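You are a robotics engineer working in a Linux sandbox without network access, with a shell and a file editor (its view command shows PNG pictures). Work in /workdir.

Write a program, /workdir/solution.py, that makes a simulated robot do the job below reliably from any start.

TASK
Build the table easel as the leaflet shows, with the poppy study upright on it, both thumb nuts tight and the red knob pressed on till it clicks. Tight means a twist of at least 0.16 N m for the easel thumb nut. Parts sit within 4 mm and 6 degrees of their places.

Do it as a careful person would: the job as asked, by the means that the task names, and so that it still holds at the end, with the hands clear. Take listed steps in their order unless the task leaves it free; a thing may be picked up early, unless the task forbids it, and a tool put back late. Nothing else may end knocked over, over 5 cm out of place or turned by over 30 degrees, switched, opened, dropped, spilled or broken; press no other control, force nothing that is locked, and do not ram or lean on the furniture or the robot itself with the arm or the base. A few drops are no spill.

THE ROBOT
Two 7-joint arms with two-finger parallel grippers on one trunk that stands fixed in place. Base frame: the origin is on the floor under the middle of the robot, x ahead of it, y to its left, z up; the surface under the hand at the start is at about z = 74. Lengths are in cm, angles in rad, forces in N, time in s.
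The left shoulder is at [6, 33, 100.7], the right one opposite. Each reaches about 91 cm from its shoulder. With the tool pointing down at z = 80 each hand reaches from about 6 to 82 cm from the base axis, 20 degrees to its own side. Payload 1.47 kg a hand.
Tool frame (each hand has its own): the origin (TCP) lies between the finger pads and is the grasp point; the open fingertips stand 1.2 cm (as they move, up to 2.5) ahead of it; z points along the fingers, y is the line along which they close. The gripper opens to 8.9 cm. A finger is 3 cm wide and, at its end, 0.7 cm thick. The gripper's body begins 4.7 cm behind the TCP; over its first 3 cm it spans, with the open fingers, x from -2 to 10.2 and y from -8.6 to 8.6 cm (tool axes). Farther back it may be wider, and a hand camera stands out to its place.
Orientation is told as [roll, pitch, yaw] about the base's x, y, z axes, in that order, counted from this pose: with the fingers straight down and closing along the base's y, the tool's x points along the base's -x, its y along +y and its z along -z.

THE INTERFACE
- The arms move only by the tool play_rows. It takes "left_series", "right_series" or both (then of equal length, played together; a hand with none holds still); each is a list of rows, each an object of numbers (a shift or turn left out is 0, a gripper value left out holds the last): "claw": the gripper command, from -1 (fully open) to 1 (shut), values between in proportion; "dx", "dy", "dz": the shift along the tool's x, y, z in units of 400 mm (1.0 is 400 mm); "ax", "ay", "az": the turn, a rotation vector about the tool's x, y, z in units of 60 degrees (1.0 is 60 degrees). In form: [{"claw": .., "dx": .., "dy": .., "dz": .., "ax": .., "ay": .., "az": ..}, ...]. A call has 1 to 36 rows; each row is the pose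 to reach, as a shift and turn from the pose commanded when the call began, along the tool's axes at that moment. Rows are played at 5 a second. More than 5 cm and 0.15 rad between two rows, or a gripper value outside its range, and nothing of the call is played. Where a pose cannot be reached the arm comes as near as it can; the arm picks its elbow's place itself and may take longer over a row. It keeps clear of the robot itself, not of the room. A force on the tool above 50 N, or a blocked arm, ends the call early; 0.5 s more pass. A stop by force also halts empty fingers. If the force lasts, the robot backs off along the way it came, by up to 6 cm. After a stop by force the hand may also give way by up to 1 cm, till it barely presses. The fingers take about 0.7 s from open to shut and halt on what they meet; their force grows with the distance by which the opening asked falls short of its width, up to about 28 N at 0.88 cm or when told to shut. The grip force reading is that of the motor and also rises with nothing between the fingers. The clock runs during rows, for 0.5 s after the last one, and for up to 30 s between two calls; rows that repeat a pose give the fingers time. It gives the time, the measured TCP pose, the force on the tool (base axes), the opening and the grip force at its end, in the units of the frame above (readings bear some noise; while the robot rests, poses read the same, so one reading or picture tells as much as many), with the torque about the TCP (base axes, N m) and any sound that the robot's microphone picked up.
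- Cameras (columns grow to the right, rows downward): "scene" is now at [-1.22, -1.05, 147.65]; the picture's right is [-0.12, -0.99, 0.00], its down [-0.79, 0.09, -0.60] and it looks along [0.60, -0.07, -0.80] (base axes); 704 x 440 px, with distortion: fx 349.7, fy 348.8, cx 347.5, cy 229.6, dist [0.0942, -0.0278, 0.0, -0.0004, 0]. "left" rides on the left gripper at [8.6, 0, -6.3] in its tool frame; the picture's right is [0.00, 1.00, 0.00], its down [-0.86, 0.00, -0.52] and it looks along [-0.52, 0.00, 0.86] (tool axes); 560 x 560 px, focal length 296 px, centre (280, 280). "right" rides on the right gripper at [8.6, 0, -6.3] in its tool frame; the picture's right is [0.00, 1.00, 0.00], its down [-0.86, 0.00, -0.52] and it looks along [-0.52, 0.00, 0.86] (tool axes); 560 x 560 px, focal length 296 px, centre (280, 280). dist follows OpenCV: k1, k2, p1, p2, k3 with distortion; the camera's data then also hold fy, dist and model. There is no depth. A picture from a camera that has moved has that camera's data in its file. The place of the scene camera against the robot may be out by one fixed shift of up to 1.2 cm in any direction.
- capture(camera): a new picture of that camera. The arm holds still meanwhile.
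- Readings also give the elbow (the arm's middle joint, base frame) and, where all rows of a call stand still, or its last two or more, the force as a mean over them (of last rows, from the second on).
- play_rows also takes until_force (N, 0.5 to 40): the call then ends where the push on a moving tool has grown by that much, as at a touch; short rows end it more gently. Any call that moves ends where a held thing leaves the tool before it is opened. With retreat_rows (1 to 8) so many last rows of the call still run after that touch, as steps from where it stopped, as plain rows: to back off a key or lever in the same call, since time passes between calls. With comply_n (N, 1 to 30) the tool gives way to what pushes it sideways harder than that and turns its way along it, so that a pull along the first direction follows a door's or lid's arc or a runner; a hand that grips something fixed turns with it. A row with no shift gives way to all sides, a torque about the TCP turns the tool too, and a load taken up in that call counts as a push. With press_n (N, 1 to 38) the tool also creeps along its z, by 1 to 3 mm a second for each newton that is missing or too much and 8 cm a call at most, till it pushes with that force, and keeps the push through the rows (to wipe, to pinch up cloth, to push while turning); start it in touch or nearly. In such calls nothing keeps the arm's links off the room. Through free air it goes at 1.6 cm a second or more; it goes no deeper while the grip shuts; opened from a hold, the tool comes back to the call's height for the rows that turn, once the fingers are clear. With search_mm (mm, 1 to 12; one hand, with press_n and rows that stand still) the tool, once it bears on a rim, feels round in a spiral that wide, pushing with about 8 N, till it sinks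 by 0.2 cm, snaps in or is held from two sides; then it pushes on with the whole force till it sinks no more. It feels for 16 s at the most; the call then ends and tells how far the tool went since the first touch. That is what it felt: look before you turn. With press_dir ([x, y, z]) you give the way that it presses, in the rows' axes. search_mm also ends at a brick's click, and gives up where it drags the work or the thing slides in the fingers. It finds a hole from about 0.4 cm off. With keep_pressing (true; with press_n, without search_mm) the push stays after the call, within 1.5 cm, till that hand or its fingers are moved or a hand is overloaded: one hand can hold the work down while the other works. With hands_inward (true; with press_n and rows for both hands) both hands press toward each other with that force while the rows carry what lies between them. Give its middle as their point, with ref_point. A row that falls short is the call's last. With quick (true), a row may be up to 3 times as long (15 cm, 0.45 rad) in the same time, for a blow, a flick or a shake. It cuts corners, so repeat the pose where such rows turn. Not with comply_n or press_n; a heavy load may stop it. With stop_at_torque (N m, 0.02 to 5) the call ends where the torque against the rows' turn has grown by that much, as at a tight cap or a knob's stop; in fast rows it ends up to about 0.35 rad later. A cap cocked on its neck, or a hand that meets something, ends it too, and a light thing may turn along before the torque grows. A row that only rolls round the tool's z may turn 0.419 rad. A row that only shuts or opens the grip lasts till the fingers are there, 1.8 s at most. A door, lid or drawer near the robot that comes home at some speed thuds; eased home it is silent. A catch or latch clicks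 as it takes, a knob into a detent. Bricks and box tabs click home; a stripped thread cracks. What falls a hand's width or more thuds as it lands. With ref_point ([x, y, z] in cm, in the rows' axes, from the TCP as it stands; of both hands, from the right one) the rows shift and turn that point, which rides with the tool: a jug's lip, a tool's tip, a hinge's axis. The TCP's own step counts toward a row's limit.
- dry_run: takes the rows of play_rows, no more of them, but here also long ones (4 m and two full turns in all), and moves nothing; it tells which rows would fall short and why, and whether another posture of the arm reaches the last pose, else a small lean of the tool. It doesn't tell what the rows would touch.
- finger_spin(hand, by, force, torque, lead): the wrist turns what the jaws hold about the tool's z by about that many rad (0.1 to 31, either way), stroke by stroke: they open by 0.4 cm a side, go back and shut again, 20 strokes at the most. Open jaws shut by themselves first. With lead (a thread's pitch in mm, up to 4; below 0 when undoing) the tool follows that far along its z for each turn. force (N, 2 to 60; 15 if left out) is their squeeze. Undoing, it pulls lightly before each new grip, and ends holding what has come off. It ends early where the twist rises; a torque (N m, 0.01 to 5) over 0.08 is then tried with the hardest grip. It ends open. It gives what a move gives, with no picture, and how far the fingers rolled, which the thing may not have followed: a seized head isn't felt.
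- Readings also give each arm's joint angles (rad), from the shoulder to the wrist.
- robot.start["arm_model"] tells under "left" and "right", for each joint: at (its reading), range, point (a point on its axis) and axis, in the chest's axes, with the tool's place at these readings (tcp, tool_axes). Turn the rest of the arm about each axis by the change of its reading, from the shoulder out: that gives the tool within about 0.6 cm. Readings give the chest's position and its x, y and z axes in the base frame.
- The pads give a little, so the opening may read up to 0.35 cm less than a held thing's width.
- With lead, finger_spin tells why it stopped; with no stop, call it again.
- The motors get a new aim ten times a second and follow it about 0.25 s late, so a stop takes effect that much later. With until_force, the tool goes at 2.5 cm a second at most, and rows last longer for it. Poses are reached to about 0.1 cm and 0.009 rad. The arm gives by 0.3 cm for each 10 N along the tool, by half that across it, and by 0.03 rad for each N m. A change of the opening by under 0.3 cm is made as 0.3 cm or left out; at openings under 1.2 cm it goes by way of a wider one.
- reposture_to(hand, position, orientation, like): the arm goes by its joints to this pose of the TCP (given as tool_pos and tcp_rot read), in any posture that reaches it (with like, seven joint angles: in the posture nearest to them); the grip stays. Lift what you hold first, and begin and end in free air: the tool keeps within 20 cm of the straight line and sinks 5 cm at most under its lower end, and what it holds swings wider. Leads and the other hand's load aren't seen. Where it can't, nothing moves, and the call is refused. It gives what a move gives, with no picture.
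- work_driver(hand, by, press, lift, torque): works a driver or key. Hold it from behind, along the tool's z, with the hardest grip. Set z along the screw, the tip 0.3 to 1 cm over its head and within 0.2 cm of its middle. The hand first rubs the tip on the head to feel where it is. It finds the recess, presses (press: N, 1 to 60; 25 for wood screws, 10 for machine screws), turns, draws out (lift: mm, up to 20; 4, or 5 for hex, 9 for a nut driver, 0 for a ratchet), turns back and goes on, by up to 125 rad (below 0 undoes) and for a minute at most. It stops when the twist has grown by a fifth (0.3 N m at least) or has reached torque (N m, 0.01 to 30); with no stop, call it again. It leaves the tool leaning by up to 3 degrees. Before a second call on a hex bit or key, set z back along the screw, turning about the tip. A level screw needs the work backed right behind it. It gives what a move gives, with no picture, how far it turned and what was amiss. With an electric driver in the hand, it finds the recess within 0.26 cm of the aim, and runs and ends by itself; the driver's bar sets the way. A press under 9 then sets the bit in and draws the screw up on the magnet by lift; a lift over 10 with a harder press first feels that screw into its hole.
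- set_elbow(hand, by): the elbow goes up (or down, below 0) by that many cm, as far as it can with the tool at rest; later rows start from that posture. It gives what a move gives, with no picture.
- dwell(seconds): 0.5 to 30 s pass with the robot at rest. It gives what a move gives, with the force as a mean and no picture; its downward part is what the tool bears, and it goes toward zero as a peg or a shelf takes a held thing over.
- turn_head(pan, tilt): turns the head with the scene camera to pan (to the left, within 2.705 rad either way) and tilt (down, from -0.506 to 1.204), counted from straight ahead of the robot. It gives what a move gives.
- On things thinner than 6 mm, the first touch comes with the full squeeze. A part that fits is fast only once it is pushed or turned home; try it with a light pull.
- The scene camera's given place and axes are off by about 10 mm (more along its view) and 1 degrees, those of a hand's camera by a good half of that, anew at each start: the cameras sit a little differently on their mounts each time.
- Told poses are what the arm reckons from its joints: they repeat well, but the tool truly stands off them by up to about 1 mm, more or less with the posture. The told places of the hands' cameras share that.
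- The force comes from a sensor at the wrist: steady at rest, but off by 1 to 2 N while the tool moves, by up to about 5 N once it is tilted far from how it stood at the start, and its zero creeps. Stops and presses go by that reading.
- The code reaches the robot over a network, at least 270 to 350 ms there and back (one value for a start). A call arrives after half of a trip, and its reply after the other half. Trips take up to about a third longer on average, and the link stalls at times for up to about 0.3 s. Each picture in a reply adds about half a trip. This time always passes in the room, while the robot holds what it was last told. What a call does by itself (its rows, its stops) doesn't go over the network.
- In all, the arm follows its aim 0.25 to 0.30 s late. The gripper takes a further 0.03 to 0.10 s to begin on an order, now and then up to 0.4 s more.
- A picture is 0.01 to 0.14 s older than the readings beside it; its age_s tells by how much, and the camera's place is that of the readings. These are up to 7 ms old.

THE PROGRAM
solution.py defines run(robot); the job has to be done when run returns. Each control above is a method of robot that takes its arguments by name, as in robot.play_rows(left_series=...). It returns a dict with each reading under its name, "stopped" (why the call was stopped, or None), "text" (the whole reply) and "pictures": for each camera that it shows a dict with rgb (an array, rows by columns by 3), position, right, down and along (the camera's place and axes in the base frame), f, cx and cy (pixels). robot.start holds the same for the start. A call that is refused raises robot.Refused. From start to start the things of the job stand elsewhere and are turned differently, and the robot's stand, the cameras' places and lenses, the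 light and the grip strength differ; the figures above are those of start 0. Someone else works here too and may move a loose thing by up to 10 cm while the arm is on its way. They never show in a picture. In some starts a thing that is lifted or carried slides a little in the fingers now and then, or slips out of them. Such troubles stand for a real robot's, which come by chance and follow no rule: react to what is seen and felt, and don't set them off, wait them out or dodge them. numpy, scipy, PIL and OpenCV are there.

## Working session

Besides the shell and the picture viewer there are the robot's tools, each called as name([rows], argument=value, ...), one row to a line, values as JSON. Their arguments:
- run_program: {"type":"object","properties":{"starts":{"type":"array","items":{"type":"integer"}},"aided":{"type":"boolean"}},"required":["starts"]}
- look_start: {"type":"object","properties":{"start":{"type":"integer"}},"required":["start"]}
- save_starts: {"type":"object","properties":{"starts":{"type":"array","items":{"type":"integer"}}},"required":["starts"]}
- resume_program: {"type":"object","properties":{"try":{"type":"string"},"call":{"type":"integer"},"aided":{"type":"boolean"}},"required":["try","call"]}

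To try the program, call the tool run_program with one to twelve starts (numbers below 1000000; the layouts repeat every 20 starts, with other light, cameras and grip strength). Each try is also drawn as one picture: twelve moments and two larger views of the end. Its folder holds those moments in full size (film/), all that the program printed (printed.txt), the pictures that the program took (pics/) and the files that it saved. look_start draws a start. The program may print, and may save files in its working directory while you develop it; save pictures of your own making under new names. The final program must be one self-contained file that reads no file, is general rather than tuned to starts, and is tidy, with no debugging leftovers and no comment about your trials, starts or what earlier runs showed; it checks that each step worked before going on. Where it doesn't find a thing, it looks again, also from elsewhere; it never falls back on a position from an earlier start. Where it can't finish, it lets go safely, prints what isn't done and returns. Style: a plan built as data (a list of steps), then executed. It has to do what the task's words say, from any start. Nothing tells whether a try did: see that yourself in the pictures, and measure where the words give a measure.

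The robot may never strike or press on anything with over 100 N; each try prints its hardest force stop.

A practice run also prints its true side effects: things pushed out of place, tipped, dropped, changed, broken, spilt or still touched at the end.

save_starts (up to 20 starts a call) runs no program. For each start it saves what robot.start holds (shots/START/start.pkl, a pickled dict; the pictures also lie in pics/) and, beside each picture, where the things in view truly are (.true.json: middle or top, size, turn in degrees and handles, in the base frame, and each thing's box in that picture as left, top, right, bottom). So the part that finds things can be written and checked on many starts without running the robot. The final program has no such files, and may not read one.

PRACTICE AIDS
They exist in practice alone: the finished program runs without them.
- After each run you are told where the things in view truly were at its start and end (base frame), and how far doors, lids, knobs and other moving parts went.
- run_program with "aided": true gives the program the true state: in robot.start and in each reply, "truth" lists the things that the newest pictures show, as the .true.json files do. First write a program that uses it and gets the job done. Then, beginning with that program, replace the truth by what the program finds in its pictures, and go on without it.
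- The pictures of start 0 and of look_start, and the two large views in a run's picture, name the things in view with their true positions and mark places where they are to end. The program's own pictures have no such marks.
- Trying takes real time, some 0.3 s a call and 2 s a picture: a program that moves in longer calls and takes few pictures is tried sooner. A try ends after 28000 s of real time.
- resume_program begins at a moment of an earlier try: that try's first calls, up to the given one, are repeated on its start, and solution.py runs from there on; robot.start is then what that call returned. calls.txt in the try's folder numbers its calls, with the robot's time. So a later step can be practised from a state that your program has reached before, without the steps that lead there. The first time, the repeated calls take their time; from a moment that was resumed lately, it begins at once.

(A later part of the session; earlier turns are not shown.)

```bash
cd /workdir; cat src/c_hand.py; cat > gl.py <<'E'
"""for each grasp in dev runs: grip index, outcome, opening after closing"""
from dev import *
import re
for r in sys.argv[1:]:
    L=log('runs/'+r); lines=open(f'runs/{r}/dbg.txt').read().split('\n'); byn={e[0]:e for e in L}
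    for i,l in enumerate(lines):
        m=re.match(r' *(\d+) +[\d.]+ grasp (\w+) (\w+) (\d+)',l)
        if not m: continue
        n,kind,side,gi=int(m[1]),m[2],m[3],int(m[4]); out='?'; st=None; off=''
        for k in lines[i+1:]:
            if ' grasp ' in k: break
            if 'still there' in k: st=int(k.split()[0]); off=' '.join(k.split()[4:6])
            if 'missed' in k: out='missed'; break
            if 'in hand' in k: out='ok '+k.split('in hand')[1]; break
            if 'TROUBLE' in k: out=k.split('TROUBLE')[1]; break
        op=[round(byn[j][3].get(side+'_opening',-1),2) for j in range(st,st+3) if isinstance(byn[j][3],dict)] if st else None
        if kind in('nut','knob') and gi: print(r[-3:],n,kind,side[0],gi,op,off,out)
E
python3 gl.py 029_start120 029_start121 029_start123 029_start124 029_start126 029_start129 029_start130 029_start122 | cut -c1-130
```

```text
# ---------------------------------------------------------------------------- the gripper

DOWN = np.diag([-1.0, 1.0, -1.0])
CAMERA = shift(8.62, 0, -6.28) @ turn(Y, -0.5439) @ turn(Z, PI / 2)
WIDE_OPEN = 8.9
TIP_CORNER = 1.35
DRIFT = (0.08, 0.003)    # how far a tool truly stands off its told pose, in cm and rad


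def finger_reach(opening):
    """How far the fingertips stand ahead of the TCP; they swing on 5.5 cm links."""
    return np.sqrt(5.5 ** 2 - (opening / 2 - 0.904) ** 2) - 2.954


def hand_boxes(opening):
    """The gripper in its tool frame: fingertips, pads, knuckles, body, and last the camera."""
    tip, pad = finger_reach(opening), opening / 2
    fingers = [((-wide, side * pad, tip - root), (wide, side * (pad + thick), tip - end))
               for wide, thick, root, end in ((TIP_CORNER, 0.65, 0.3, 0), (1.6, 0.65, 1.3, 0.3),
                                              (1.6, 1.25, 3.7, 1.3), (1.3, 2.2, 5.0, 3.7))
               for side in (-1, 1)]
    links = 6 + 0.3 * opening
    return Boxes.of(*fingers, ((-1.3, -links, -9.5), (1.3, -pad, tip - 5)),
                    ((-1.3, pad, -9.5), (1.3, links, tip - 5)),
                    ((-2.1, -4, -7.7), (2.1, 4, -4.7)), ((-3.8, -5, -15), (3.8, 5, -7.7)),
                    ((-5.8, -3, -11.7), (-3.3, 3, -8)), ((-4.2, -4.2, -29), (4.2, 4.2, -15)),
                    ((3.5, -0.7, -12.5), (6.5, 0.7, -9.3)), ((6.5, -0.7, -10.5), (8.5, 0.7, -7.8)),
                    ((7.5, -1.5, -9.4), (11.0, 1.5, -5.8)))


120 18 nut r 5 [-1, 0.0, 3.67] 74 0.946 missed
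120 38 nut r 5 [-1, 2.2, 2.2] 72 0.972 ok  [-0.063  0.056 -0.057 -0.005 -0.006  0.002]
120 56 knob l 5 [-1, 2.16, 2.16] 39 0.821 ok  [-0.008  0.051 -0.036 -0.003  0.004  0.   ]
120 108 nut l 33 [-1, 2.2, 2.2] 101 0.971 ok  [ 0.007  0.092 -0.     0.001 -0.     0.001]
120 125 nut l 5 [-1, 2.2, 2.2] 70 0.972 ok  [-0.038  0.084 -0.028 -0.002  0.003 -0.   ]
121 17 nut r 5 [-1, 0.0, 3.68] 75 0.960 missed
121 37 nut l 5 [-1, 0.0, 3.68] 68 0.957 missed
121 60 nut l 5 [-1, 2.2, 2.2] 68 0.985 ok  [-0.044  0.043 -0.042 -0.001 -0.     0.   ]
121 87 knob l 5 [-1, 2.16, 2.16] 58 0.914 ok  [-0.02   0.011 -0.049  0.001  0.003 -0.001]
121 113 knob l 5 [-1, 2.16, 2.16] 60 0.883 ok  [-0.024  0.005 -0.011  0.003 -0.005 -0.002]
121 174 nut r 5 None  ?
121 186 nut r 98 [-1, 1.32, 1.32] 56 0.926 ok  [ 0.044 -0.027  0.015 -0.002  0.    -0.   ]
121 201 nut r 4 [-1, 2.2, 2.2] 73 0.945 ok  [ 0.016  0.054 -0.009 -0.     0.001  0.   ]
123 17 nut l 5 [-1, 0.0, 3.69] 74 0.932 missed
123 37 nut r 5 [-1, 0.0, 3.69] 78 0.962 missed
123 56 nut l 5 [-1, 0.0, 3.69] 76 0.855 missed
123 82 knob r 5 [-1, 2.2, 2.2] 66 0.848 ok  [-0.012  0.034 -0.028 -0.003  0.002  0.001]
123 105 knob r 4 None  ?
123 116 knob l 4 [-1, 2.17, 2.17] 73 0.877 ok  [-0.037  0.03  -0.058 -0.001  0.001  0.   ]
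123 184 nut r 2 [-1, 2.24, 2.24] 58 0.931 ok  [ 0.037  0.013  0.007 -0.    -0.    -0.   ]
124 18 nut r 5 [-1, 0.0, 3.68] 72 0.993 missed
124 33 nut r 5 [-1, 2.21, 2.21] 78 0.976 ok  [-0.015  0.039 -0.024  0.006 -0.008 -0.005]
124 52 knob r 1 [-1, 2.21, 2.21] 81 0.951 ok  [ 0.061  0.049  0.019  0.     0.001 -0.   ]
124 71 knob l 5 [-1, 3.6, 8.83] 63 0.250 missed
124 86 knob l 5 [-1, 0.0, 3.6] 65 0.831 missed
124 131 nut r 1 [-1, 2.24, 2.24] 74 0.838 ok  [-0.005 -0.018 -0.01   0.002  0.041  0.001]
126 19 nut l 4 [-1, 2.4, 2.4] 67 0.821 ok  [-0.01  -0.038 -0.02   0.     0.001  0.   ]
126 39 knob r 5 [-1, 2.16, 2.16] 55 0.909 ok  [-0.008  0.045  0.025 -0.002  0.003 -0.   ]
126 95 nut r 18 [-1, 2.19, 2.19] 84 0.807 ok  [-0.021  0.039 -0.031 -0.     0.007  0.003]
126 111 nut r 4 [-1, 2.25, 2.25] 66 0.894 ok  [-0.162  0.011  0.238 -0.     0.066  0.   ]
129 20 nut r 5 [-1, 0.0, 3.68] 72 0.931 missed
129 38 nut l 5 [-1, 0.0, 3.68] 77 0.995 missed
129 58 nut r 5 [-1, 2.24, 2.24] 68 0.971 ok  [-0.035 -0.019 -0.037 -0.    -0.009  0.   ]
129 77 knob r 5 [-1, 2.16, 0.0] 57 0.965  in test the knob slipped out of the fingers
129 124 nut r 4 [-1, 2.24, 2.24] 68 0.882 ok  [ 0.012 -0.035  0.    -0.    -0.002 -0.001]
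130 18 nut r 5 [-1, 0.0, 3.68] 79 0.981 missed
130 36 nut r 5 [-1, 2.2, 2.2] 78 0.990 ok  [-0.021  0.091 -0.022  0.008 -0.004 -0.007]
130 54 knob r 5 [-1, 2.16, 2.16] 62 0.935 ok  [-0.049  0.062 -0.043 -0.003  0.     0.   ]
130 107 nut r 4 [-1, 2.24, 2.24] 74 0.905 ok  [-0.003  0.05  -0.    -0.001 -0.006 -0.   ]
122 18 nut r 5 [-1, 0.0, 3.67] 81 0.963 missed
122 36 nut r 5 [-1, 0.0, 3.67] 78 0.987 missed
122 56 nut r 5 [-1, 3.74, 3.74] 78 0.408 missed
122 74 knob r 5 [-1, 2.17, 2.17] 64 0.905 ok  [-0.003  0.017 -0.023 -0.003  0.006  0.001]
122 104 knob r 6 [-1, 1.78, 1.78] 82 0.939 ok  [ 0.014  0.019  0.052 -0.001  0.011 -0.   ]
122 120 knob r 4 None  ?
122 132 knob r 5 [-1, 2.17, 2.17] 64 0.905 ok  [-0.001  0.062 -0.02  -0.004  0.001  0.001]
122 191 nut r 7 [-1, 0.0, 3.67] 84 0.918 missed
122 206 nut r 7 [-1, 0.0, 3.67] 79 0.937 missed
122 224 nut r 7 [-1, 0.0, 3.67] 81 0.975 missed
122 242 nut r 7 [-1, 0.0, 3.67] 78 0.936 missed
122 260 nut r 7 [-1, 0.0, 3.67] 82 0.905 missed
122 280 nut r 7 [-1, 0.0, 3.67] 81 0.975 missed
122 298 nut r 7 [-1, 0.0, 3.67] 83 0.869 missed
122 315 nut r 7 [-1, 0.0, 3.67] 81 0.963 missed
122 333 nut r 7 [-1, 0.0, 3.67] 83 0.928 missed
122 350 nut r 7 [-1, 0.0, 3.67] 81 0.856 missed
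122 382 nut r 7 [-1, 0.0, 3.67] 81 0.926 missed
122 400 nut r 8 [-1, 2.24, 2.2] 105 0.931 ok  [ 0.07  -0.036 -0.003  0.002 -0.008  0.001]
122 415 nut r 7 [-1, 0.0, 3.67] 78 0.949 missed
122 432 nut r 7 [-1, 0.0, 3.67] 82 0.939 missed
122 447 nut r 7 [-1, 0.0, 3.67] 81 0.901 missed
122 462 nut r 7 [-1, 0.0, 3.67] 67 0.818 missed
122 477 nut r 7 [-1, 0.0, 3.67] 81 0.963 missed
122 509 nut r 7 [-1, 0.0, 3.67] 79 0.924 missed
122 527 nut r 7 [-1, 0.0, 3.67] 81 0.889 missed
122 545 nut r 7 [-1, 0.0, 3.67] 83 0.928 missed
```

```bash
cd /workdir; sed -n '/INJECT tip knob/,/found again/p' runs/029_start122/dbg.txt | grep -v "^ *[0-9]* *[0-9.]*       " | cut -c1-260 | head -14
python3 - <<'E'
from ed import sub
sub('f_parts.py','''def slanted(point, side, width, top=Z):
    """Grips from between a side and the top, to turn a part that lies with one of them up so that
    the other is."""
    return (grips([point], -side, (top,), width, {-0.6: SPARE + 2.5})
            + grips([point], -side, (-top,), width, {0.98: SPARE + 2.5}))
''','''def slanted(point, side, width, top=Z):
    """Grips from between a side and the top, to turn a part that lies with one of them up so that
    the other is. Seen from either, the fingertips reach as deep as the point."""
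    return [grip for camera, lean in ((top, -0.6), (-top, 0.98))
            for grip in grips([point + TIP_CORNER * np.cos(lean) * top], -side, (camera,), width,
                              {lean: SPARE + 2.5})]
''')
sub('f_parts.py','slanted((-0.35, 0, 1.45), X, 4.0) + slanted((0.35, 0, 1.45), -X, 4.0)','slanted((-0.35, 0, 0.45), X, 4.0) + slanted((0.35, 0, 0.45), -X, 4.0)')
sub('f_parts.py','slanted((-0.75, 0, 1.3), X, 2.2) + slanted((-0.75, 0, 1.05), X, 2.2, -Z)','slanted((-0.8, 0, -0.05), X, 2.2) + slanted((-0.9, 0, 1.8), X, 2.0, -Z)')
sub('f_parts.py','slanted((-1.0, 0, 1.2), X, 2.35) + slanted((-1.0, 0, 0.25), X, 2.35, -Z)','slanted((-1.0, 0, -0.1), X, 2.35) + slanted((-1.48, 0, 1.18), X, 2.35, -Z)')
sub('i_handle.py','ABOVE = pose(0.35 * Z)    #','ABOVE = pose(0.6 * Z)     #')
sub('i_handle.py','''            alike = (abs(stance.T - tried.T) < (0.2, 0.2, 0.2, 1)).all()
            stance.cost += alike and stance.arm is tried.arm
''','''            alike = (abs(stance.T - tried.T) < (0.2, 0.2, 0.2, 1)).all()
            stance.cost += alike and stance.arm is tried.arm
            stance.cost += 0.6 * (stance.grip is tried.grip and stance.grip.cost >= SPARE)
''')
E
python3 - <<'E'
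from dev import *
G={'LOG':lambda *a:None}; exec(source(),G); globals().update({k:v for k,v in G.items() if not k.startswith('__')})
for n in ('nut','knob','brace'):
    k=KINDS[n]
    for i,g in enumerate(k.grips):
        if g.cost<8.4: continue
        tip=g.T@shift(0,0,finger_reach(g.width)); c=tip[:3,3]; e=tip[:3,0]
        cross=c[2]-c[0]/e[0]*e[2]
        hand=hand_boxes(g.width+2*g.play)+hand_boxes(g.width)[:4]
        low=[round(hand.at(r@g.T).corners()[...,2].min(),2) for r in k.rests]
        print(n,i,'z',g.T[:3,2].round(2),'tip edge crosses axis at z %.2f'%cross,'lowest hand point per rest',low)
E
```

```text
  85  171.8 INJECT tip knob right slant 1 tilt 1.600 height 2.500 [ 46.577 -45.073  76.625]
  86  173.1    right play_rows None force [0.  0.3 0.1] opening 3.360
  87  175.1    right play_rows None force [-1.2 -1.7  5.5] opening 0.000
  89  175.1 measured [[base [52 0] 0.900]] 1.000 #13
  92  178.9    right reposture_to stopped (right hand): the held thing left the tool; the commanded pose is now the measured one force [-0.6 -2.9  2.5] opening 0.000
  92  178.9 TROUBLE the right arm was stopped or went astray
  93  180.9    right play_rows None force [-0.1  0.3  0.4] opening 8.890
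  95  180.9 measured [[base [51 0] 1.000]] 1.000 #14
  98  186.2    right reposture_to None force [0.2 0.1 0.7] opening 8.890
  99  189.6    right reposture_to None force [ 0.4 -0.7 -0.1] opening 8.890
 101  193.2    right reposture_to None force [ 0.3 -0.3  0.2] opening 8.890
 103  198.9    right reposture_to None force [ 0.6 -0.4  0.5] opening 8.890
 104  198.9 found again: knob [ 48.803 -44.97   76.232] [-0.115  0.634 -0.765] False
nut 4 z [-0.83  0.   -0.56] tip edge crosses axis at z 0.67 lowest hand point per rest [np.float64(-0.14), np.float64(-5.96), np.float64(-20.99)]
nut 5 z [-0.56  0.   -0.83] tip edge crosses axis at z 0.73 lowest hand point per rest [np.float64(-0.1), np.float64(-5.96), np.float64(-27.88)]
nut 6 z [-0.83  0.    0.56] tip edge crosses axis at z 1.11 lowest hand point per rest [np.float64(-21.21), np.float64(-5.96), np.float64(0.08)]
nut 7 z [-0.56  0.    0.83] tip edge crosses axis at z 0.67 lowest hand point per rest [np.float64(-28.1), np.float64(-5.96), np.float64(0.12)]
knob 4 z [-0.83  0.   -0.56] tip edge crosses axis at z 1.01 lowest hand point per rest [np.float64(-0.09), np.float64(-5.82), np.float64(-20.05)]
knob 5 z [-0.56  0.   -0.83] tip edge crosses axis at z 0.92 lowest hand point per rest [np.float64(-0.05), np.float64(-5.67), np.float64(-26.95)]
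knob 6 z [-0.83  0.    0.56] tip edge crosses axis at z 0.89 lowest hand point per rest [np.float64(-20.59), np.float64(-6.86), np.float64(0.45)]
knob 7 z [-0.56  0.    0.83] tip edge crosses axis at z 0.90 lowest hand point per rest [np.float64(-27.49), np.float64(-7.13), np.float64(0.49)]
brace 12 z [-0.83  0.   -0.56] tip edge crosses axis at z 2.17 lowest hand point per rest [np.float64(0.41), np.float64(-28.23), np.float64(0.15), np.float64(-5.62)]
brace 13 z [-0.56  0.   -0.83] tip edge crosses axis at z 1.72 lowest hand point per rest [np.float64(0.45), np.float64(-21.27), np.float64(0.11), np.float64(-5.62)]
brace 14 z [ 0.83  0.   -0.56] tip edge crosses axis at z 2.17 lowest hand point per rest [np.float64(0.41), np.float64(0.15), np.float64(-28.23), np.float64(-5.62)]
brace 15 z [ 0.56  0.   -0.83] tip edge crosses axis at z 1.72 lowest hand point per rest [np.float64(0.45), np.float64(0.11), np.float64(-21.27), np.float64(-5.62)]
```

```bash
cd /workdir; python3 - <<'E'
from ed import sub
sub('f_parts.py','''    return [grip for camera, lean in ((top, -0.6), (-top, 0.98))
            for grip in grips([point + TIP_CORNER * np.cos(lean) * top], -side, (camera,), width,
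                              {lean: SPARE + 2.5})]
''','''    return [grip for camera, lean, cost in ((top, -0.6, 2.5), (-top, 0.98, 3))
            for grip in grips([point + TIP_CORNER * np.cos(lean) * top], -side, (camera,), width,
                              {lean: cost}, SPARE)]
''')
sub('f_parts.py','slanted((-0.35, 0, 0.45), X, 4.0) + slanted((0.35, 0, 0.45), -X, 4.0)','slanted((-0.35, 0, 0.35), X, 4.0) + slanted((0.35, 0, 0.35), -X, 4.0)')
sub('f_parts.py','slanted((-1.48, 0, 1.18), X, 2.35, -Z)','slanted((-1.48, 0, 1.15), X, 2.35, -Z)')
s=open('x_flip.py').read()
s=s.replace('t > 1300','t > 760')
s=s.replace("if (w[1] is kind.grips[-4] or w[1] is kind.grips[-3] if slant else c < SPARE)}","if (SPARE + 0.4 < c < SPARE + 1.1 if slant else c < SPARE)}")
s=s.replace("for h in height + np.arange(4) * 2:","for h in height + np.arange(6) * 2:")
s=s.replace("for P in spots for a in np.arange(8) * PI / 4 for spin in kind.turns]","for P in spots for a in np.arange(8) * PI / 4 for spin in (kind.turns if len(kind.turns) > 4 else [turn(Z, k * PI / 2) for k in range(4)])]")
s=s.replace("pose(-kind.middle) @ spin","spin @ pose(-kind.middle)")
s=s.replace("arm.play([arm.aim], arm.grip.width + 1.2)","arm.play([arm.aim] * 2, min(arm.grip.width + 2.5, WIDE_OPEN)); arm.move(pose(6 * Z) @ arm.aim)")
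s=s.replace("""        for thing, slant, tilt, height in ((nuts[0], 1, 2.3, 2.5), (knob, 1, rnd.choice((1.6, 2.4)), 2.5), (nuts[1], 0, 1.55, 7)):""",
"""        rest = [(sc.every(k)[0], 0, tilt, h) for k, tilt, h in (("brace", 1.3, 5), ("clamp", 1.5, 6), ("pot", 1.5, 4), ("beaker", 1.4, 4), ("washer", 0.2, 4))]
        rest = [rest[k] for k in rnd.permutation(len(rest))[:2]]
        for thing, slant, tilt, height in [(nuts[0], 1, 2.3, 4.5), (knob, 1, rnd.choice((1.5, 2.3)), 2.5)] + rest:""")
s=s.replace("""    except Exception as e:
        LOG("CRASH\"""","""    except Impasse as e: print(e)
    except Exception as e:
        LOG("CRASH\"""")
s=s.replace("[Stance(a, g, None, None, None, 1.0 * (a.side == \"left\")) for a, g in wishes]","[Stance(a, g, None, None, None, g.cost + 1.0 * (a.side == \"left\")) for a, g in wishes]")
open('x_flip.py','w').write(s)
E
cat fd.sh; python3 mk.py "" "" x_flip.py; python3 -c "import ast; ast.parse(open('solution.py').read())"; (time ./fd.sh 1 0.5 "3 5" nut knob brace) 2>&1 | tail -20 | cut -c1-200
```

```text
#!/bin/bash
# fd.sh REPS TIGHT "LAYOUTS" kinds...
cd /workdir; R=$1; T=$2; L=$3; shift 3
printf "%s\n" $L | xargs -P2 -I{} sh -c "python3 fdrop2.py {} $R $T $* 2>&1 | grep -v 'falls short' > v/fd{}.txt"
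for n in $L; do cat v/fd$n.txt; done > v/fd_all.txt

real	0m52.518s
user	1m39.706s
sys	0m1.595s
```

```bash
cd /workdir; cut -c1-170 v/fd_all.txt
```

```text
3 brace 0 [56.  5.] 0.9 ok []  t 35 cpu 1
3 brace 1 [63. -1.] 1.5 ok ['bra']  t 74 cpu 2
3 brace 2 [57.  6.] 0.8 ok ['bra']  t 63 cpu 2
3 brace 3 [48.  3.] 0.6 ok ['bra']  t 74 cpu 3
3 nut 0 [ 53. -22.] 3.0 ok []  t 182 cpu 1
3 nut 1 [ 44. -33.] 3.0 ok ['nut']  t 212 cpu 2
3 nut 2 [ 49. -22.] 2.6 ok ['nut']  t 214 cpu 3
3 knob 0 [51.  0.] 0.7 ok ['kno']  t 53 cpu 2
3 knob 1 [44. -0.] 1.1 ok ['kno', 'kno']  t 92 cpu 3
3 knob 2 [35. -3.] 0.8 ok ['kno', 'kno']  t 92 cpu 3
5 brace 0 [55.  5.] 0.8 ok ['bra']  t 71 cpu 2
5 brace 1 [41.  4.] 0.6 ok ['bra', 'bra']  t 86 cpu 3
5 brace 2 [51. 17.] 0.1 ok ['bra', 'bra']  t 100 cpu 4
5 brace 3 [63.  5.] 1.1 ok ['bra', 'bra']  t 87 cpu 3
5 nut 0 [ 47. -13.] 0.5 ok []  t 182 cpu 1
5 nut 1 [ 41. -36.] 1.2 ok ['nut']  t 210 cpu 2
5 nut 2 [ 41. -32.] 1.8 ok ['nut']  t 220 cpu 3
5 knob 0 [ 63. -15.] 0.7 ok []  t 38 cpu 1
5 knob 1 [ 52. -41.] 3.0 ok ['kno']  t 63 cpu 2
5 knob 2 [ 59. -21.] 3.0 ok ['kno', 'kno']  t 88 cpu 4
```

run_program(starts=[120,121,122,123,124,125,126,127,128,129,130,131], aided=true)

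```text
start 120: the program ran to its end; ended at 430 s after 242 calls; force stops 0; side effects: none; picture: runs/030_start120/film.png
truly, at the start (base frame, cm): easel base middle [67.9, -10.3, 75.4], turned -70.0 degrees; easel upright middle [48.0, 31.8, 74.8], turned -68.0 degrees; easel brace middle [69.8, 6.6, 76.4], turned -80.0 degrees; shelf pin middle [43.4, -16.7, 76.0], turned -101.0 degrees; steel washer middle [41.9, -24.2, 75.6], turned -101.0 degrees; easel upright middle [61.0, 23.0, 74.8], turned -82.0 degrees; easel brace middle [76.5, 6.1, 76.4], turned -105.0 degrees; shelf pin middle [42.6, -20.4, 76.0], turned -101.0 degrees; steel washer middle [41.1, -27.9, 75.6], turned -101.0 degrees; easel ledge middle [51.7, 2.7, 75.1], turned -88.0 degrees; easel mast middle [61.3, 17.9, 74.5], turned -92.0 degrees; easel cross rail middle [36.8, 6.4, 74.6], turned 89.0 degrees; poppy study board middle [60.6, -36.3, 81.5], turned -66.0 degrees; top clamp middle [82.8, 20.4, 74.9], turned 176.0 degrees; small water pot middle [61.3, -51.4, 76.5], turned 131.0 degrees; brush beaker middle [51.0, -14.1, 77.1], turned 107.0 degrees
truly, at the end (base frame, cm): 
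ok nut up was 1.0 calls 23 []
ok knob up was -0.75 calls 67 []
ok washer up was 1.0 calls 24 []
ok beaker up was -0.0 calls 20 []

start 121: the program ran to its end; ended at 764 s after 407 calls; force stops 0; side effects: none; picture: runs/030_start121/film.png
truly, at the start (base frame, cm): easel base middle [53.1, -20.8, 75.4], turned 93.0 degrees; easel upright middle [36.5, 20.7, 74.8], turned -110.0 degrees; easel brace middle [46.4, -4.9, 76.4], turned -59.0 degrees; shelf pin middle [32.7, -28.1, 76.0], turned -88.0 degrees; steel washer middle [32.9, -35.7, 75.6], turned -88.0 degrees; easel upright middle [40.1, 13.3, 74.8], turned -94.0 degrees; easel brace middle [64.0, -1.1, 76.4], turned -103.0 degrees; shelf pin middle [32.8, -31.9, 76.0], turned -88.0 degrees; steel washer middle [33.0, -39.5, 75.6], turned -88.0 degrees; easel ledge middle [38.5, -11.6, 75.1], turned -98.0 degrees; easel mast middle [44.0, 6.8, 74.5], turned -92.0 degrees; easel cross rail middle [28.9, -6.0, 74.6], turned -82.0 degrees; poppy study board middle [62.3, -45.3, 81.5], turned -66.0 degrees; top clamp middle [62.8, 7.4, 74.9], turned -36.0 degrees; small water pot middle [50.2, -39.4, 76.5], turned -55.0 degrees; brush beaker middle [39.7, -57.4, 77.1], turned -173.0 degrees
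truly, at the end (base frame, cm): easel base middle [53.1, -20.8, 75.4], turned 93.0 degrees; easel upright middle [36.5, 20.7, 74.8], turned -110.0 degrees; easel brace middle [46.4, -4.9, 76.4], turned -59.0 degrees; shelf pin middle [32.7, -28.1, 76.0], turned -88.0 degrees; steel washer middle [32.9, -35.7, 75.6], turned -88.0 degrees; easel upright middle [40.1, 13.3, 74.8], turned -94.0 degrees; easel brace middle [48.9, 0.0, 76.4], turned -90.0 degrees; shelf pin middle [32.8, -31.9, 76.0], turned -88.0 degrees; steel washer middle [33.0, -39.5, 75.6], turned -88.0 degrees; easel ledge middle [38.5, -11.6, 75.1], turned -98.0 degrees; easel mast middle [44.0, 6.8, 74.5], turned -92.0 degrees; easel cross rail middle [28.9, -6.0, 74.6], turned -82.0 degrees; poppy study board middle [62.3, -45.3, 81.5], turned -66.0 degrees; top clamp middle [55.0, 20.9, 74.9], turned -59.0 degrees; small water pot middle [50.2, -39.4, 76.5], turned -55.0 degrees; brush beaker middle [48.9, -48.1, 77.1], turned 178.0 degrees
test: there is no clear way for the left arm
ok knob up was -0.71 calls 198 []
ok beaker up was -0.0 calls 142 ['the beaker slipped out of the fingers']
dev time limit

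start 122: the program ran to its end; ended at 555 s after 293 calls; force stops 0; side effects: none; picture: runs/030_start122/film.png
truly, at the start (base frame, cm): easel base middle [60.9, -11.0, 75.4], turned -76.0 degrees; easel upright middle [57.6, 29.9, 74.8], turned -90.0 degrees; easel brace middle [45.7, 6.0, 76.4], turned -65.0 degrees; shelf pin middle [40.9, -24.3, 76.0], turned -98.0 degrees; steel washer middle [39.9, -31.9, 75.6], turned -98.0 degrees; easel upright middle [50.7, 23.1, 74.8], turned -109.0 degrees; easel brace middle [64.1, 4.7, 76.4], turned -101.0 degrees; shelf pin middle [40.4, -28.1, 76.0], turned -98.0 degrees; steel washer middle [39.4, -35.6, 75.6], turned -98.0 degrees; easel ledge middle [43.4, -7.4, 75.1], turned -82.0 degrees; easel mast middle [48.6, 12.0, 74.5], turned -80.0 degrees; easel cross rail middle [34.2, -8.3, 74.6], turned 98.0 degrees; poppy study board middle [60.0, -34.2, 81.5], turned -89.0 degrees; top clamp middle [70.1, 11.1, 74.9], turned -112.0 degrees; small water pot middle [48.3, -30.3, 76.5], turned 3.0 degrees; brush beaker middle [40.1, -47.3, 77.1], turned 128.0 degrees
truly, at the end (base frame, cm): easel base middle [60.9, -11.0, 75.4], turned -76.0 degrees; easel upright middle [57.6, 29.9, 74.8], turned -90.0 degrees; easel brace middle [45.7, 6.0, 76.4], turned -65.0 degrees; shelf pin middle [40.9, -24.3, 76.0], turned -98.0 degrees; steel washer middle [39.9, -31.8, 75.6], turned -98.0 degrees; easel upright middle [50.7, 23.1, 74.8], turned -109.0 degrees; easel brace middle [64.1, 4.7, 76.4], turned -101.0 degrees; shelf pin middle [40.4, -28.1, 76.0], turned -98.0 degrees; steel washer middle [39.4, -35.6, 75.6], turned -98.0 degrees; easel ledge middle [43.4, -7.4, 75.1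], turned -82.0 degrees; easel mast middle [48.6, 11.7, 74.5], turned -80.0 degrees; easel cross rail middle [34.2, -8.3, 74.6], turned 98.0 degrees; poppy study board middle [60.0, -34.2, 81.5], turned -89.0 degrees; top clamp middle [53.8, 6.0, 74.9], turned 30.0 degrees; small water pot middle [48.3, -30.3, 76.5], turned 3.0 degrees; brush beaker middle [40.1, -47.3, 77.1], turned 128.0 degrees
ok nut up was 1.0 calls 21 []
ok knob up was 0.11 calls 67 []
ok washer up was 1.0 calls 36 []
ok clamp up was 1.0 calls 58 []

start 123: the program ran to its end; ended at 635 s after 356 calls; force stops 0; side effects: none; picture: runs/030_start123/film.png
truly, at the start (base frame, cm): easel base middle [56.3, -15.9, 75.4], turned 10.0 degrees; easel upright middle [42.9, 26.2, 74.8], turned -96.0 degrees; easel brace middle [55.1, 1.1, 76.4], turned -77.0 degrees; shelf pin middle [32.3, -19.0, 76.0], turned -76.0 degrees; steel washer middle [34.1, -26.4, 75.6], turned -76.0 degrees; easel upright middle [45.2, 18.6, 74.8], turned -101.0 degrees; easel brace middle [65.7, 3.7, 76.4], turned -103.0 degrees; shelf pin middle [33.2, -22.7, 76.0], turned -76.0 degrees; steel washer middle [35.0, -30.1, 75.6], turned -76.0 degrees; easel ledge middle [36.9, -4.1, 75.1], turned -95.0 degrees; easel mast middle [49.9, 11.7, 74.5], turned -82.0 degrees; easel cross rail middle [28.5, -2.1, 74.6], turned -94.0 degrees; poppy study board middle [54.8, -37.5, 81.5], turned -90.0 degrees; top clamp middle [72.3, 18.3, 74.9], turned 42.0 degrees; small water pot middle [65.4, -31.7, 76.5], turned -65.0 degrees; brush beaker middle [34.2, -44.2, 77.1], turned 109.0 degrees
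truly, at the end (base frame, cm): easel base middle [56.3, -15.9, 75.4], turned 10.0 degrees; easel upright middle [42.9, 26.2, 74.8], turned -96.0 degrees; easel brace middle [55.1, 1.1, 76.4], turned -77.0 degrees; shelf pin middle [32.3, -19.0, 76.0], turned -76.0 degrees; steel washer middle [34.1, -26.4, 75.6], turned -77.0 degrees; easel upright middle [45.2, 18.6, 74.8], turned -101.0 degrees; easel brace middle [65.7, 3.7, 76.4], turned -103.0 degrees; shelf pin middle [33.2, -22.7, 76.0], turned -76.0 degrees; steel washer middle [35.0, -30.1, 75.6], turned -76.0 degrees; easel ledge middle [36.9, -4.1, 75.1], turned -95.0 degrees; easel mast middle [49.9, 11.7, 74.5], turned -82.0 degrees; easel cross rail middle [28.5, -2.1, 74.6], turned -94.0 degrees; poppy study board middle [54.8, -37.5, 81.5], turned -90.0 degrees; top clamp middle [45.9, -0.1, 74.9], turned -60.0 degrees; small water pot middle [65.4, -31.7, 76.5], turned -65.0 degrees; brush beaker middle [34.2, -44.2, 77.1], turned 109.0 degrees
ok nut up was -1.0 calls 60 []
ok knob up was -0.76 calls 107 []
ok washer up was 1.0 calls 28 []
ok clamp up was 1.0 calls 46 []

start 124: the program ran to its end; ended at 499 s after 261 calls; force stops 0; side effects: none; picture: runs/030_start124/film.png
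truly, at the start (base frame, cm): easel base middle [71.3, -14.5, 75.4], turned -91.0 degrees; easel upright middle [59.1, 26.8, 74.8], turned -86.0 degrees; easel brace middle [60.2, 6.4, 76.4], turned -90.0 degrees; shelf pin middle [57.5, -21.2, 76.0], turned -97.0 degrees; steel washer middle [56.6, -28.8, 75.6], turned -97.0 degrees; easel upright middle [53.8, 20.1, 74.8], turned -103.0 degrees; easel brace middle [70.2, 8.3, 76.4], turned -88.0 degrees; shelf pin middle [57.1, -25.0, 76.0], turned -97.0 degrees; steel washer middle [56.2, -32.5, 75.6], turned -97.0 degrees; easel ledge middle [57.0, -7.0, 75.1], turned -85.0 degrees; easel mast middle [61.9, 13.0, 74.5], turned -86.0 degrees; easel cross rail middle [47.2, -1.2, 74.6], turned -81.0 degrees; poppy study board middle [74.5, -36.1, 81.5], turned -99.0 degrees; top clamp middle [86.0, 16.4, 74.9], turned 169.0 degrees; small water pot middle [65.1, -55.3, 76.5], turned -170.0 degrees; brush beaker middle [52.4, -39.8, 77.1], turned -9.0 degrees
truly, at the end (base frame, cm): easel base middle [71.3, -14.5, 75.4], turned -91.0 degrees; easel upright middle [59.1, 26.8, 74.8], turned -86.0 degrees; easel brace middle [48.9, -32.9, 76.4], turned -179.0 degrees; shelf pin middle [57.5, -21.2, 76.0], turned -97.0 degrees; steel washer middle [56.6, -28.8, 75.6], turned -97.0 degrees; easel upright middle [53.8, 20.1, 74.8], turned -103.0 degrees; easel brace middle [70.2, 8.3, 76.4], turned -88.0 degrees; shelf pin middle [57.1, -25.0, 76.0], turned -97.0 degrees; steel washer middle [56.2, -32.5, 75.6], turned -97.0 degrees; easel ledge middle [57.0, -7.0, 75.1], turned -85.0 degrees; easel mast middle [61.9, 13.0, 74.5], turned -86.0 degrees; easel cross rail middle [47.2, -1.2, 74.6], turned -81.0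 degrees; poppy study board middle [74.5, -36.1, 81.5], turned -99.0 degrees; top clamp middle [55.3, 34.2, 76.6], turned 84.0 degrees; small water pot middle [65.1, -55.3, 76.5], turned -170.0 degrees; brush beaker middle [52.4, -39.8, 77.1], turned -9.0 degrees
ok nut up was 1.0 calls 22 []
ok knob up was -1.0 calls 79 []
test: the clamp slipped out of the fingers
ok brace up was 0.21 calls 21 []

start 125: the program ran to its end; ended at 581 s after 310 calls; force stops 0; side effects: none; picture: runs/030_start125/film.png
truly, at the start (base frame, cm): easel base middle [51.8, -8.9, 75.4], turned -65.0 degrees; easel upright middle [41.7, 33.2, 74.8], turned -77.0 degrees; easel brace middle [42.3, 8.7, 76.4], turned -92.0 degrees; shelf pin middle [29.9, -15.2, 76.0], turned -86.0 degrees; steel washer middle [30.4, -22.7, 75.6], turned -86.0 degrees; easel upright middle [34.0, 25.6, 74.8], turned -104.0 degrees; easel brace middle [59.5, 8.3, 76.4], turned -115.0 degrees; shelf pin middle [30.1, -18.9, 76.0], turned -86.0 degrees; steel washer middle [30.7, -26.5, 75.6], turned -86.0 degrees; easel ledge middle [34.5, 5.3, 75.1], turned -92.0 degrees; easel mast middle [39.0, 19.4, 74.5], turned -91.0 degrees; easel cross rail middle [25.9, 2.4, 74.6], turned -84.0 degrees; poppy study board middle [48.0, -33.4, 81.5], turned -122.0 degrees; top clamp middle [59.7, 31.0, 74.9], turned -50.0 degrees; small water pot middle [27.4, -38.2, 76.5], turned -22.0 degrees; brush beaker middle [20.9, -22.0, 77.1], turned -47.0 degrees
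truly, at the end (base frame, cm): easel base middle [51.8, -8.9, 75.4], turned -65.0 degrees; easel upright middle [41.7, 33.2, 74.8], turned -77.0 degrees; easel brace middle [43.8, 9.1, 76.4], turned 30.0 degrees; shelf pin middle [29.9, -15.2, 76.0], turned -86.0 degrees; steel washer middle [30.4, -22.7, 75.6], turned -86.0 degrees; easel upright middle [34.0, 25.6, 74.8], turned -104.0 degrees; easel brace middle [59.5, 8.3, 76.4], turned -115.0 degrees; shelf pin middle [30.1, -18.9, 76.0], turned -86.0 degrees; steel washer middle [30.7, -26.5, 75.6], turned -86.0 degrees; easel ledge middle [34.5, 5.3, 75.1], turned -92.0 degrees; easel mast middle [39.0, 19.4, 74.5], turned -91.0 degrees; easel cross rail middle [25.9, 2.4, 74.6], turned -84.0 degrees; poppy study board middle [48.0, -33.4, 81.5], turned -122.0 degrees; top clamp middle [55.9, 14.9, 74.9], turned 59.0 degrees; small water pot middle [27.4, -38.2, 76.5], turned -22.0 degrees; brush beaker middle [20.9, -22.0, 77.1], turned -47.0 degrees
ok nut up was 1.0 calls 42 []
ok knob up was 0.11 calls 47 []
ok brace up was -0.0 calls 60 []
ok clamp up was 1.0 calls 52 []

start 126: the program ran to its end; ended at 465 s after 252 calls; force stops 0; side effects: none; picture: runs/030_start126/film.png
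truly, at the start (base frame, cm): easel base middle [62.0, -4.9, 75.4], turned -77.0 degrees; easel upright middle [47.6, 28.9, 74.8], turned -93.0 degrees; easel brace middle [61.7, 15.0, 76.4], turned -107.0 degrees; shelf pin middle [39.9, -16.3, 76.0], turned -66.0 degrees; steel washer middle [43.1, -23.2, 75.6], turned -66.0 degrees; easel upright middle [47.5, 24.3, 74.8], turned -91.0 degrees; easel brace middle [61.5, 10.8, 76.4], turned -88.0 degrees; shelf pin middle [41.5, -19.7, 76.0], turned -66.0 degrees; steel washer middle [44.6, -26.7, 75.6], turned -66.0 degrees; easel ledge middle [44.1, 4.1, 75.1], turned -85.0 degrees; easel mast middle [45.7, 17.4, 74.5], turned -92.0 degrees; easel cross rail middle [35.3, 0.9, 74.6], turned -91.0 degrees; poppy study board middle [59.5, -28.0, 81.5], turned -89.0 degrees; top clamp middle [61.5, 26.5, 74.9], turned 76.0 degrees; small water pot middle [61.9, -45.8, 76.5], turned -111.0 degrees; brush beaker middle [49.7, -48.0, 77.1], turned 25.0 degrees
truly, at the end (base frame, cm): easel base middle [62.0, -4.9, 75.4], turned -77.0 degrees; easel upright middle [47.6, 28.9, 74.8], turned -93.0 degrees; easel brace middle [53.8, 35.8, 76.4], turned -150.0 degrees; shelf pin middle [39.9, -16.3, 76.0], turned -66.0 degrees; steel washer middle [43.1, -23.1, 75.6], turned -87.0 degrees; easel upright middle [47.5, 24.3, 74.8], turned -91.0 degrees; easel brace middle [61.5, 10.8, 76.4], turned -88.0 degrees; shelf pin middle [41.5, -19.7, 76.0], turned -66.0 degrees; steel washer middle [44.6, -26.7, 75.6], turned -66.0 degrees; easel ledge middle [44.1, 4.1, 75.1], turned -85.0 degrees; easel mast middle [45.7, 17.4, 74.5], turned -92.0 degrees; easel cross rail middle [35.3, 0.9, 74.6], turned -91.0 degrees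; poppy study board middle [59.5, -28.0, 81.5], turned -89.0 degrees; top clamp middle [61.5, 26.5, 74.9], turned 76.0 degrees; small water pot middle [61.9, -45.8, 76.5], turned -111.0 degrees; brush beaker middle [49.7, -48.0, 77.1], turned 25.0 degrees
test: there is no clear way for the left arm
ok knob up was -0.77 calls 71 []
ok washer up was 1.0 calls 24 []
ok brace up was 0.23 calls 38 []

start 127: the program ran to its end; ended at 682 s after 365 calls; force stops 0; side effects: none; picture: runs/030_start127/film.png
truly, at the start (base frame, cm): easel base middle [59.3, -10.6, 75.4], turned -97.0 degrees; easel upright middle [54.2, 28.1, 74.8], turned -63.0 degrees; easel brace middle [54.4, 4.3, 76.4], turned -103.0 degrees; shelf pin middle [45.0, -18.1, 76.0], turned -94.0 degrees; steel washer middle [44.5, -25.7, 75.6], turned -94.0 degrees; easel upright middle [43.5, 17.6, 74.8], turned -94.0 degrees; easel brace middle [69.7, 8.3, 76.4], turned -106.0 degrees; shelf pin middle [44.7, -21.9, 76.0], turned -94.0 degrees; steel washer middle [44.2, -29.5, 75.6], turned -94.0 degrees; easel ledge middle [42.0, -1.2, 75.1], turned -85.0 degrees; easel mast middle [51.6, 12.2, 74.5], turned -93.0 degrees; easel cross rail middle [34.1, -3.0, 74.6], turned -87.0 degrees; poppy study board middle [62.2, -36.7, 81.5], turned -98.0 degrees; top clamp middle [83.8, 4.7, 74.9], turned -104.0 degrees; small water pot middle [46.6, -36.8, 76.5], turned -31.0 degrees; brush beaker middle [44.7, -46.3, 77.1], turned -44.0 degrees
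truly, at the end (base frame, cm): easel base middle [59.3, -10.6, 75.4], turned -97.0 degrees; easel upright middle [54.2, 28.1, 74.8], turned -63.0 degrees; easel brace middle [54.4, 4.3, 76.4], turned -103.0 degrees; shelf pin middle [45.0, -18.1, 76.0], turned -94.0 degrees; steel washer middle [44.6, -25.8, 75.6], turned -75.0 degrees; easel upright middle [43.5, 17.6, 74.8], turned -94.0 degrees; easel brace middle [69.7, 8.3, 76.4], turned -106.0 degrees; shelf pin middle [44.7, -21.9, 76.0], turned -94.0 degrees; steel washer middle [44.2, -29.5, 75.6], turned -94.0 degrees; easel ledge middle [42.0, -1.2, 75.1], turned -85.0 degrees; easel mast middle [51.6, 12.2, 74.5], turned -93.0 degrees; easel cross rail middle [34.1, -3.0, 74.6], turned -87.0 degrees; poppy study board middle [62.2, -36.7, 81.5], turned -98.0 degrees; top clamp middle [83.8, 4.7, 74.9], turned -104.0 degrees; small water pot middle [50.8, -42.0, 76.5], turned -2.0 degrees; brush beaker middle [44.7, -46.3, 77.1], turned -44.0 degrees
ok nut up was 1.0 calls 38 []
ok knob up was -1.0 calls 117 []
ok pot up was 0.0 calls 54 []
ok washer up was 1.0 calls 39 []

start 128: the program ran to its end; ended at 629 s after 278 calls; force stops 0; side effects: none; picture: runs/030_start128/film.png
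truly, at the start (base frame, cm): easel base middle [59.0, -10.1, 75.4], turned -83.0 degrees; easel upright middle [44.7, 27.4, 74.8], turned -90.0 degrees; easel brace middle [51.9, 6.7, 76.4], turned -126.0 degrees; shelf pin middle [41.8, -17.4, 76.0], turned -83.0 degrees; steel washer middle [42.7, -24.9, 75.6], turned -83.0 degrees; easel upright middle [52.8, 19.7, 74.8], turned -102.0 degrees; easel brace middle [62.1, 5.8, 76.4], turned -70.0 degrees; shelf pin middle [42.2, -21.2, 76.0], turned -83.0 degrees; steel washer middle [43.1, -28.7, 75.6], turned -83.0 degrees; easel ledge middle [38.9, 0.0, 75.1], turned 72.0 degrees; easel mast middle [50.0, 13.0, 74.5], turned -90.0 degrees; easel cross rail middle [34.1, -29.4, 74.6], turned -99.0 degrees; poppy study board middle [64.8, -40.0, 81.5], turned -111.0 degrees; top clamp middle [66.5, 25.0, 74.9], turned 84.0 degrees; small water pot middle [49.3, -45.3, 76.5], turned -28.0 degrees; brush beaker middle [50.8, -35.9, 77.1], turned 172.0 degrees
truly, at the end (base frame, cm): easel base middle [59.0, -10.1, 75.4], turned -83.0 degrees; easel upright middle [44.7, 27.4, 74.8], turned -90.0 degrees; easel brace middle [51.9, 6.7, 76.4], turned -126.0 degrees; shelf pin middle [41.8, -17.4, 76.0], turned -83.0 degrees; steel washer middle [42.7, -25.0, 75.6], turned 120.0 degrees; easel upright middle [52.8, 19.7, 74.8], turned -102.0 degrees; easel brace middle [62.1, 5.8, 76.4], turned -70.0 degrees; shelf pin middle [42.2, -21.2, 76.0], turned -83.0 degrees; steel washer middle [43.1, -28.7, 75.6], turned -83.0 degrees; easel ledge middle [38.9, 0.0, 75.1], turned 72.0 degrees; easel mast middle [50.0, 13.0, 74.5], turned -90.0 degrees; easel cross rail middle [34.1, -29.4, 74.6], turned -99.0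 degrees; poppy study board middle [64.8, -40.0, 81.5], turned -111.0 degrees; top clamp middle [59.7, 30.0, 74.9], turned -60.0 degrees; small water pot middle [49.3, -45.3, 76.5], turned -28.0 degrees; brush beaker middle [50.8, -35.9, 77.1], turned 172.0 degrees
test: the right arm cannot make way
ok knob up was 0.2 calls 46 []
ok clamp up was 1.0 calls 124 []
ok washer up was 1.0 calls 23 []

start 129: the program ran to its end; ended at 684 s after 369 calls; force stops 0; side effects: none; picture: runs/030_start129/film.png
truly, at the start (base frame, cm): easel base middle [70.8, -2.4, 75.4], turned -15.0 degrees; easel upright middle [63.8, 30.9, 74.8], turned -91.0 degrees; easel brace middle [63.7, 10.5, 76.4], turned -94.0 degrees; shelf pin middle [48.8, -16.4, 76.0], turned -90.0 degrees; steel washer middle [48.8, -24.0, 75.6], turned -90.0 degrees; easel upright middle [63.3, 24.4, 74.8], turned -95.0 degrees; easel brace middle [72.3, 10.6, 76.4], turned -95.0 degrees; shelf pin middle [48.8, -20.2, 76.0], turned -90.0 degrees; steel washer middle [48.8, -27.8, 75.6], turned -90.0 degrees; easel ledge middle [53.8, 0.5, 75.1], turned -90.0 degrees; easel mast middle [62.8, 14.6, 74.5], turned -88.0 degrees; easel cross rail middle [47.1, 2.4, 74.6], turned -85.0 degrees; poppy study board middle [66.0, -31.9, 81.5], turned -66.0 degrees; top clamp middle [88.8, 19.6, 74.9], turned -10.0 degrees; small water pot middle [56.4, -44.6, 76.5], turned -166.0 degrees; brush beaker middle [56.0, -36.4, 77.1], turned 39.0 degrees
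truly, at the end (base frame, cm): easel base middle [70.8, -2.4, 75.4], turned -15.0 degrees; easel upright middle [63.8, 30.9, 74.8], turned -91.0 degrees; easel brace middle [63.7, 10.5, 76.4], turned -94.0 degrees; shelf pin middle [48.8, -16.4, 76.0], turned -90.0 degrees; steel washer middle [48.8, -24.0, 75.6], turned -90.0 degrees; easel upright middle [63.3, 24.4, 74.8], turned -95.0 degrees; easel brace middle [72.3, 10.6, 76.4], turned -95.0 degrees; shelf pin middle [48.8, -20.2, 76.0], turned -90.0 degrees; steel washer middle [48.8, -27.8, 75.6], turned -90.0 degrees; easel ledge middle [53.8, 0.5, 75.1], turned -90.0 degrees; easel mast middle [62.8, 14.6, 74.5], turned -88.0 degrees; easel cross rail middle [47.1, 2.4, 74.6], turned -85.0 degrees; poppy study board middle [66.0, -31.9, 81.5], turned -66.0 degrees; top clamp middle [51.6, 38.9, 74.9], turned -60.0 degrees; small water pot middle [45.6, 17.9, 76.5], turned -49.0 degrees; brush beaker middle [55.5, -35.8, 77.1], turned 40.0 degrees
ok nut up was -1.0 calls 58 []
ok knob up was -0.8 calls 68 []
ok clamp up was -0.0 calls 39 []
ok pot up was -1.0 calls 80 ['the pot slipped out of the fingers']

start 130: the program ran to its end; ended at 602 s after 325 calls; force stops 0; side effects: none; picture: runs/030_start130/film.png
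truly, at the start (base frame, cm): easel base middle [63.2, -8.7, 75.4], turned -79.0 degrees; easel upright middle [46.7, 31.5, 74.8], turned -83.0 degrees; easel brace middle [53.2, 8.7, 76.4], turned -70.0 degrees; shelf pin middle [43.6, -15.3, 76.0], turned -96.0 degrees; steel washer middle [42.8, -22.9, 75.6], turned -96.0 degrees; easel upright middle [49.9, 23.9, 74.8], turned -81.0 degrees; easel brace middle [68.9, 10.4, 76.4], turned -108.0 degrees; shelf pin middle [43.2, -19.1, 76.0], turned -96.0 degrees; steel washer middle [42.4, -26.6, 75.6], turned -96.0 degrees; easel ledge middle [43.2, 2.7, 75.1], turned -94.0 degrees; easel mast middle [49.6, 17.0, 74.5], turned -83.0 degrees; easel cross rail middle [33.4, 17.4, 74.6], turned 88.0 degrees; poppy study board middle [61.4, -30.3, 81.5], turned -87.0 degrees; top clamp middle [70.5, 16.2, 74.9], turned -8.0 degrees; small water pot middle [52.8, -33.7, 76.5], turned -154.0 degrees; brush beaker middle [53.1, -44.6, 77.1], turned 32.0 degrees
truly, at the end (base frame, cm): easel base middle [63.2, -8.7, 75.4], turned -79.0 degrees; easel upright middle [46.7, 31.5, 74.8], turned -83.0 degrees; easel brace middle [53.2, 8.7, 76.4], turned -70.0 degrees; shelf pin middle [43.6, -15.3, 76.0], turned -96.0 degrees; steel washer middle [42.8, -22.9, 75.6], turned -96.0 degrees; easel upright middle [49.9, 23.9, 74.8], turned -81.0 degrees; easel brace middle [50.7, -15.1, 76.4], turned 180.0 degrees; shelf pin middle [43.2, -19.1, 76.0], turned -96.0 degrees; steel washer middle [42.4, -26.6, 75.6], turned -96.0 degrees; easel ledge middle [43.2, 2.7, 75.1], turned -94.0 degrees; easel mast middle [49.6, 17.0, 74.5], turned -83.0 degrees; easel cross rail middle [33.4, 17.4, 74.6], turned 88.0 degrees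; poppy study board middle [61.4, -30.3, 81.5], turned -87.0 degrees; top clamp middle [70.5, 16.2, 74.9], turned -8.0 degrees; small water pot middle [47.7, -39.0, 76.5], turned 23.0 degrees; brush beaker middle [53.2, -44.6, 77.1], turned 32.0 degrees
test: the nut slipped out of the fingers
ok knob up was -1.0 calls 79 []
ok pot up was -0.0 calls 74 []
ok brace up was -0.0 calls 41 []

start 131: the program ran to its end; ended at 462 s after 256 calls; force stops 0; side effects: none; picture: runs/030_start131/film.png
truly, at the start (base frame, cm): easel base middle [56.5, -4.7, 75.4], turned 78.0 degrees; easel upright middle [47.1, 29.2, 74.8], turned -100.0 degrees; easel brace middle [47.8, 13.9, 76.4], turned -106.0 degrees; shelf pin middle [33.3, -24.3, 76.0], turned -77.0 degrees; steel washer middle [35.0, -31.7, 75.6], turned -77.0 degrees; easel upright middle [42.7, 24.3, 74.8], turned -90.0 degrees; easel brace middle [56.8, 13.7, 76.4], turned -97.0 degrees; shelf pin middle [34.1, -28.0, 76.0], turned -77.0 degrees; steel washer middle [35.9, -35.4, 75.6], turned -77.0 degrees; easel ledge middle [40.5, 2.8, 75.1], turned -94.0 degrees; easel mast middle [45.8, 19.6, 74.5], turned -94.0 degrees; easel cross rail middle [32.4, 6.2, 74.6], turned -79.0 degrees; poppy study board middle [63.8, -35.6, 81.5], turned -81.0 degrees; top clamp middle [63.5, 13.4, 74.9], turned -64.0 degrees; small water pot middle [55.9, -24.6, 76.5], turned -90.0 degrees; brush beaker middle [54.0, -34.8, 77.1], turned 147.0 degrees
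truly, at the end (base frame, cm): easel base middle [56.5, -4.7, 75.4], turned 78.0 degrees; easel upright middle [47.1, 29.2, 74.8], turned -100.0 degrees; easel brace middle [47.8, 13.9, 76.4], turned -106.0 degrees; shelf pin middle [33.3, -24.3, 76.0], turned -77.0 degrees; steel washer middle [35.0, -31.7, 75.6], turned -98.0 degrees; easel upright middle [42.7, 24.3, 74.8], turned -90.0 degrees; easel brace middle [56.8, 13.7, 76.4], turned -97.0 degrees; shelf pin middle [34.1, -28.0, 76.0], turned -77.0 degrees; steel washer middle [35.9, -35.4, 75.6], turned -77.0 degrees; easel ledge middle [40.5, 2.8, 75.1], turned -94.0 degrees; easel mast middle [45.8, 19.6, 74.5], turned -94.0 degrees; easel cross rail middle [32.4, 6.2, 74.6], turned -79.0 degrees; poppy study board middle [63.8, -35.6, 81.5], turned -81.0 degrees; top clamp middle [63.5, 13.4, 74.9], turned -64.0 degrees; small water pot middle [55.0, -47.9, 76.5], turned 113.0 degrees; brush beaker middle [54.0, -34.8, 77.1], turned 147.0 degrees
ok nut up was 1.0 calls 26 []
ok knob up was 0.2 calls 48 []
ok washer up was 1.0 calls 28 []
ok pot up was -0.0 calls 48 []
```

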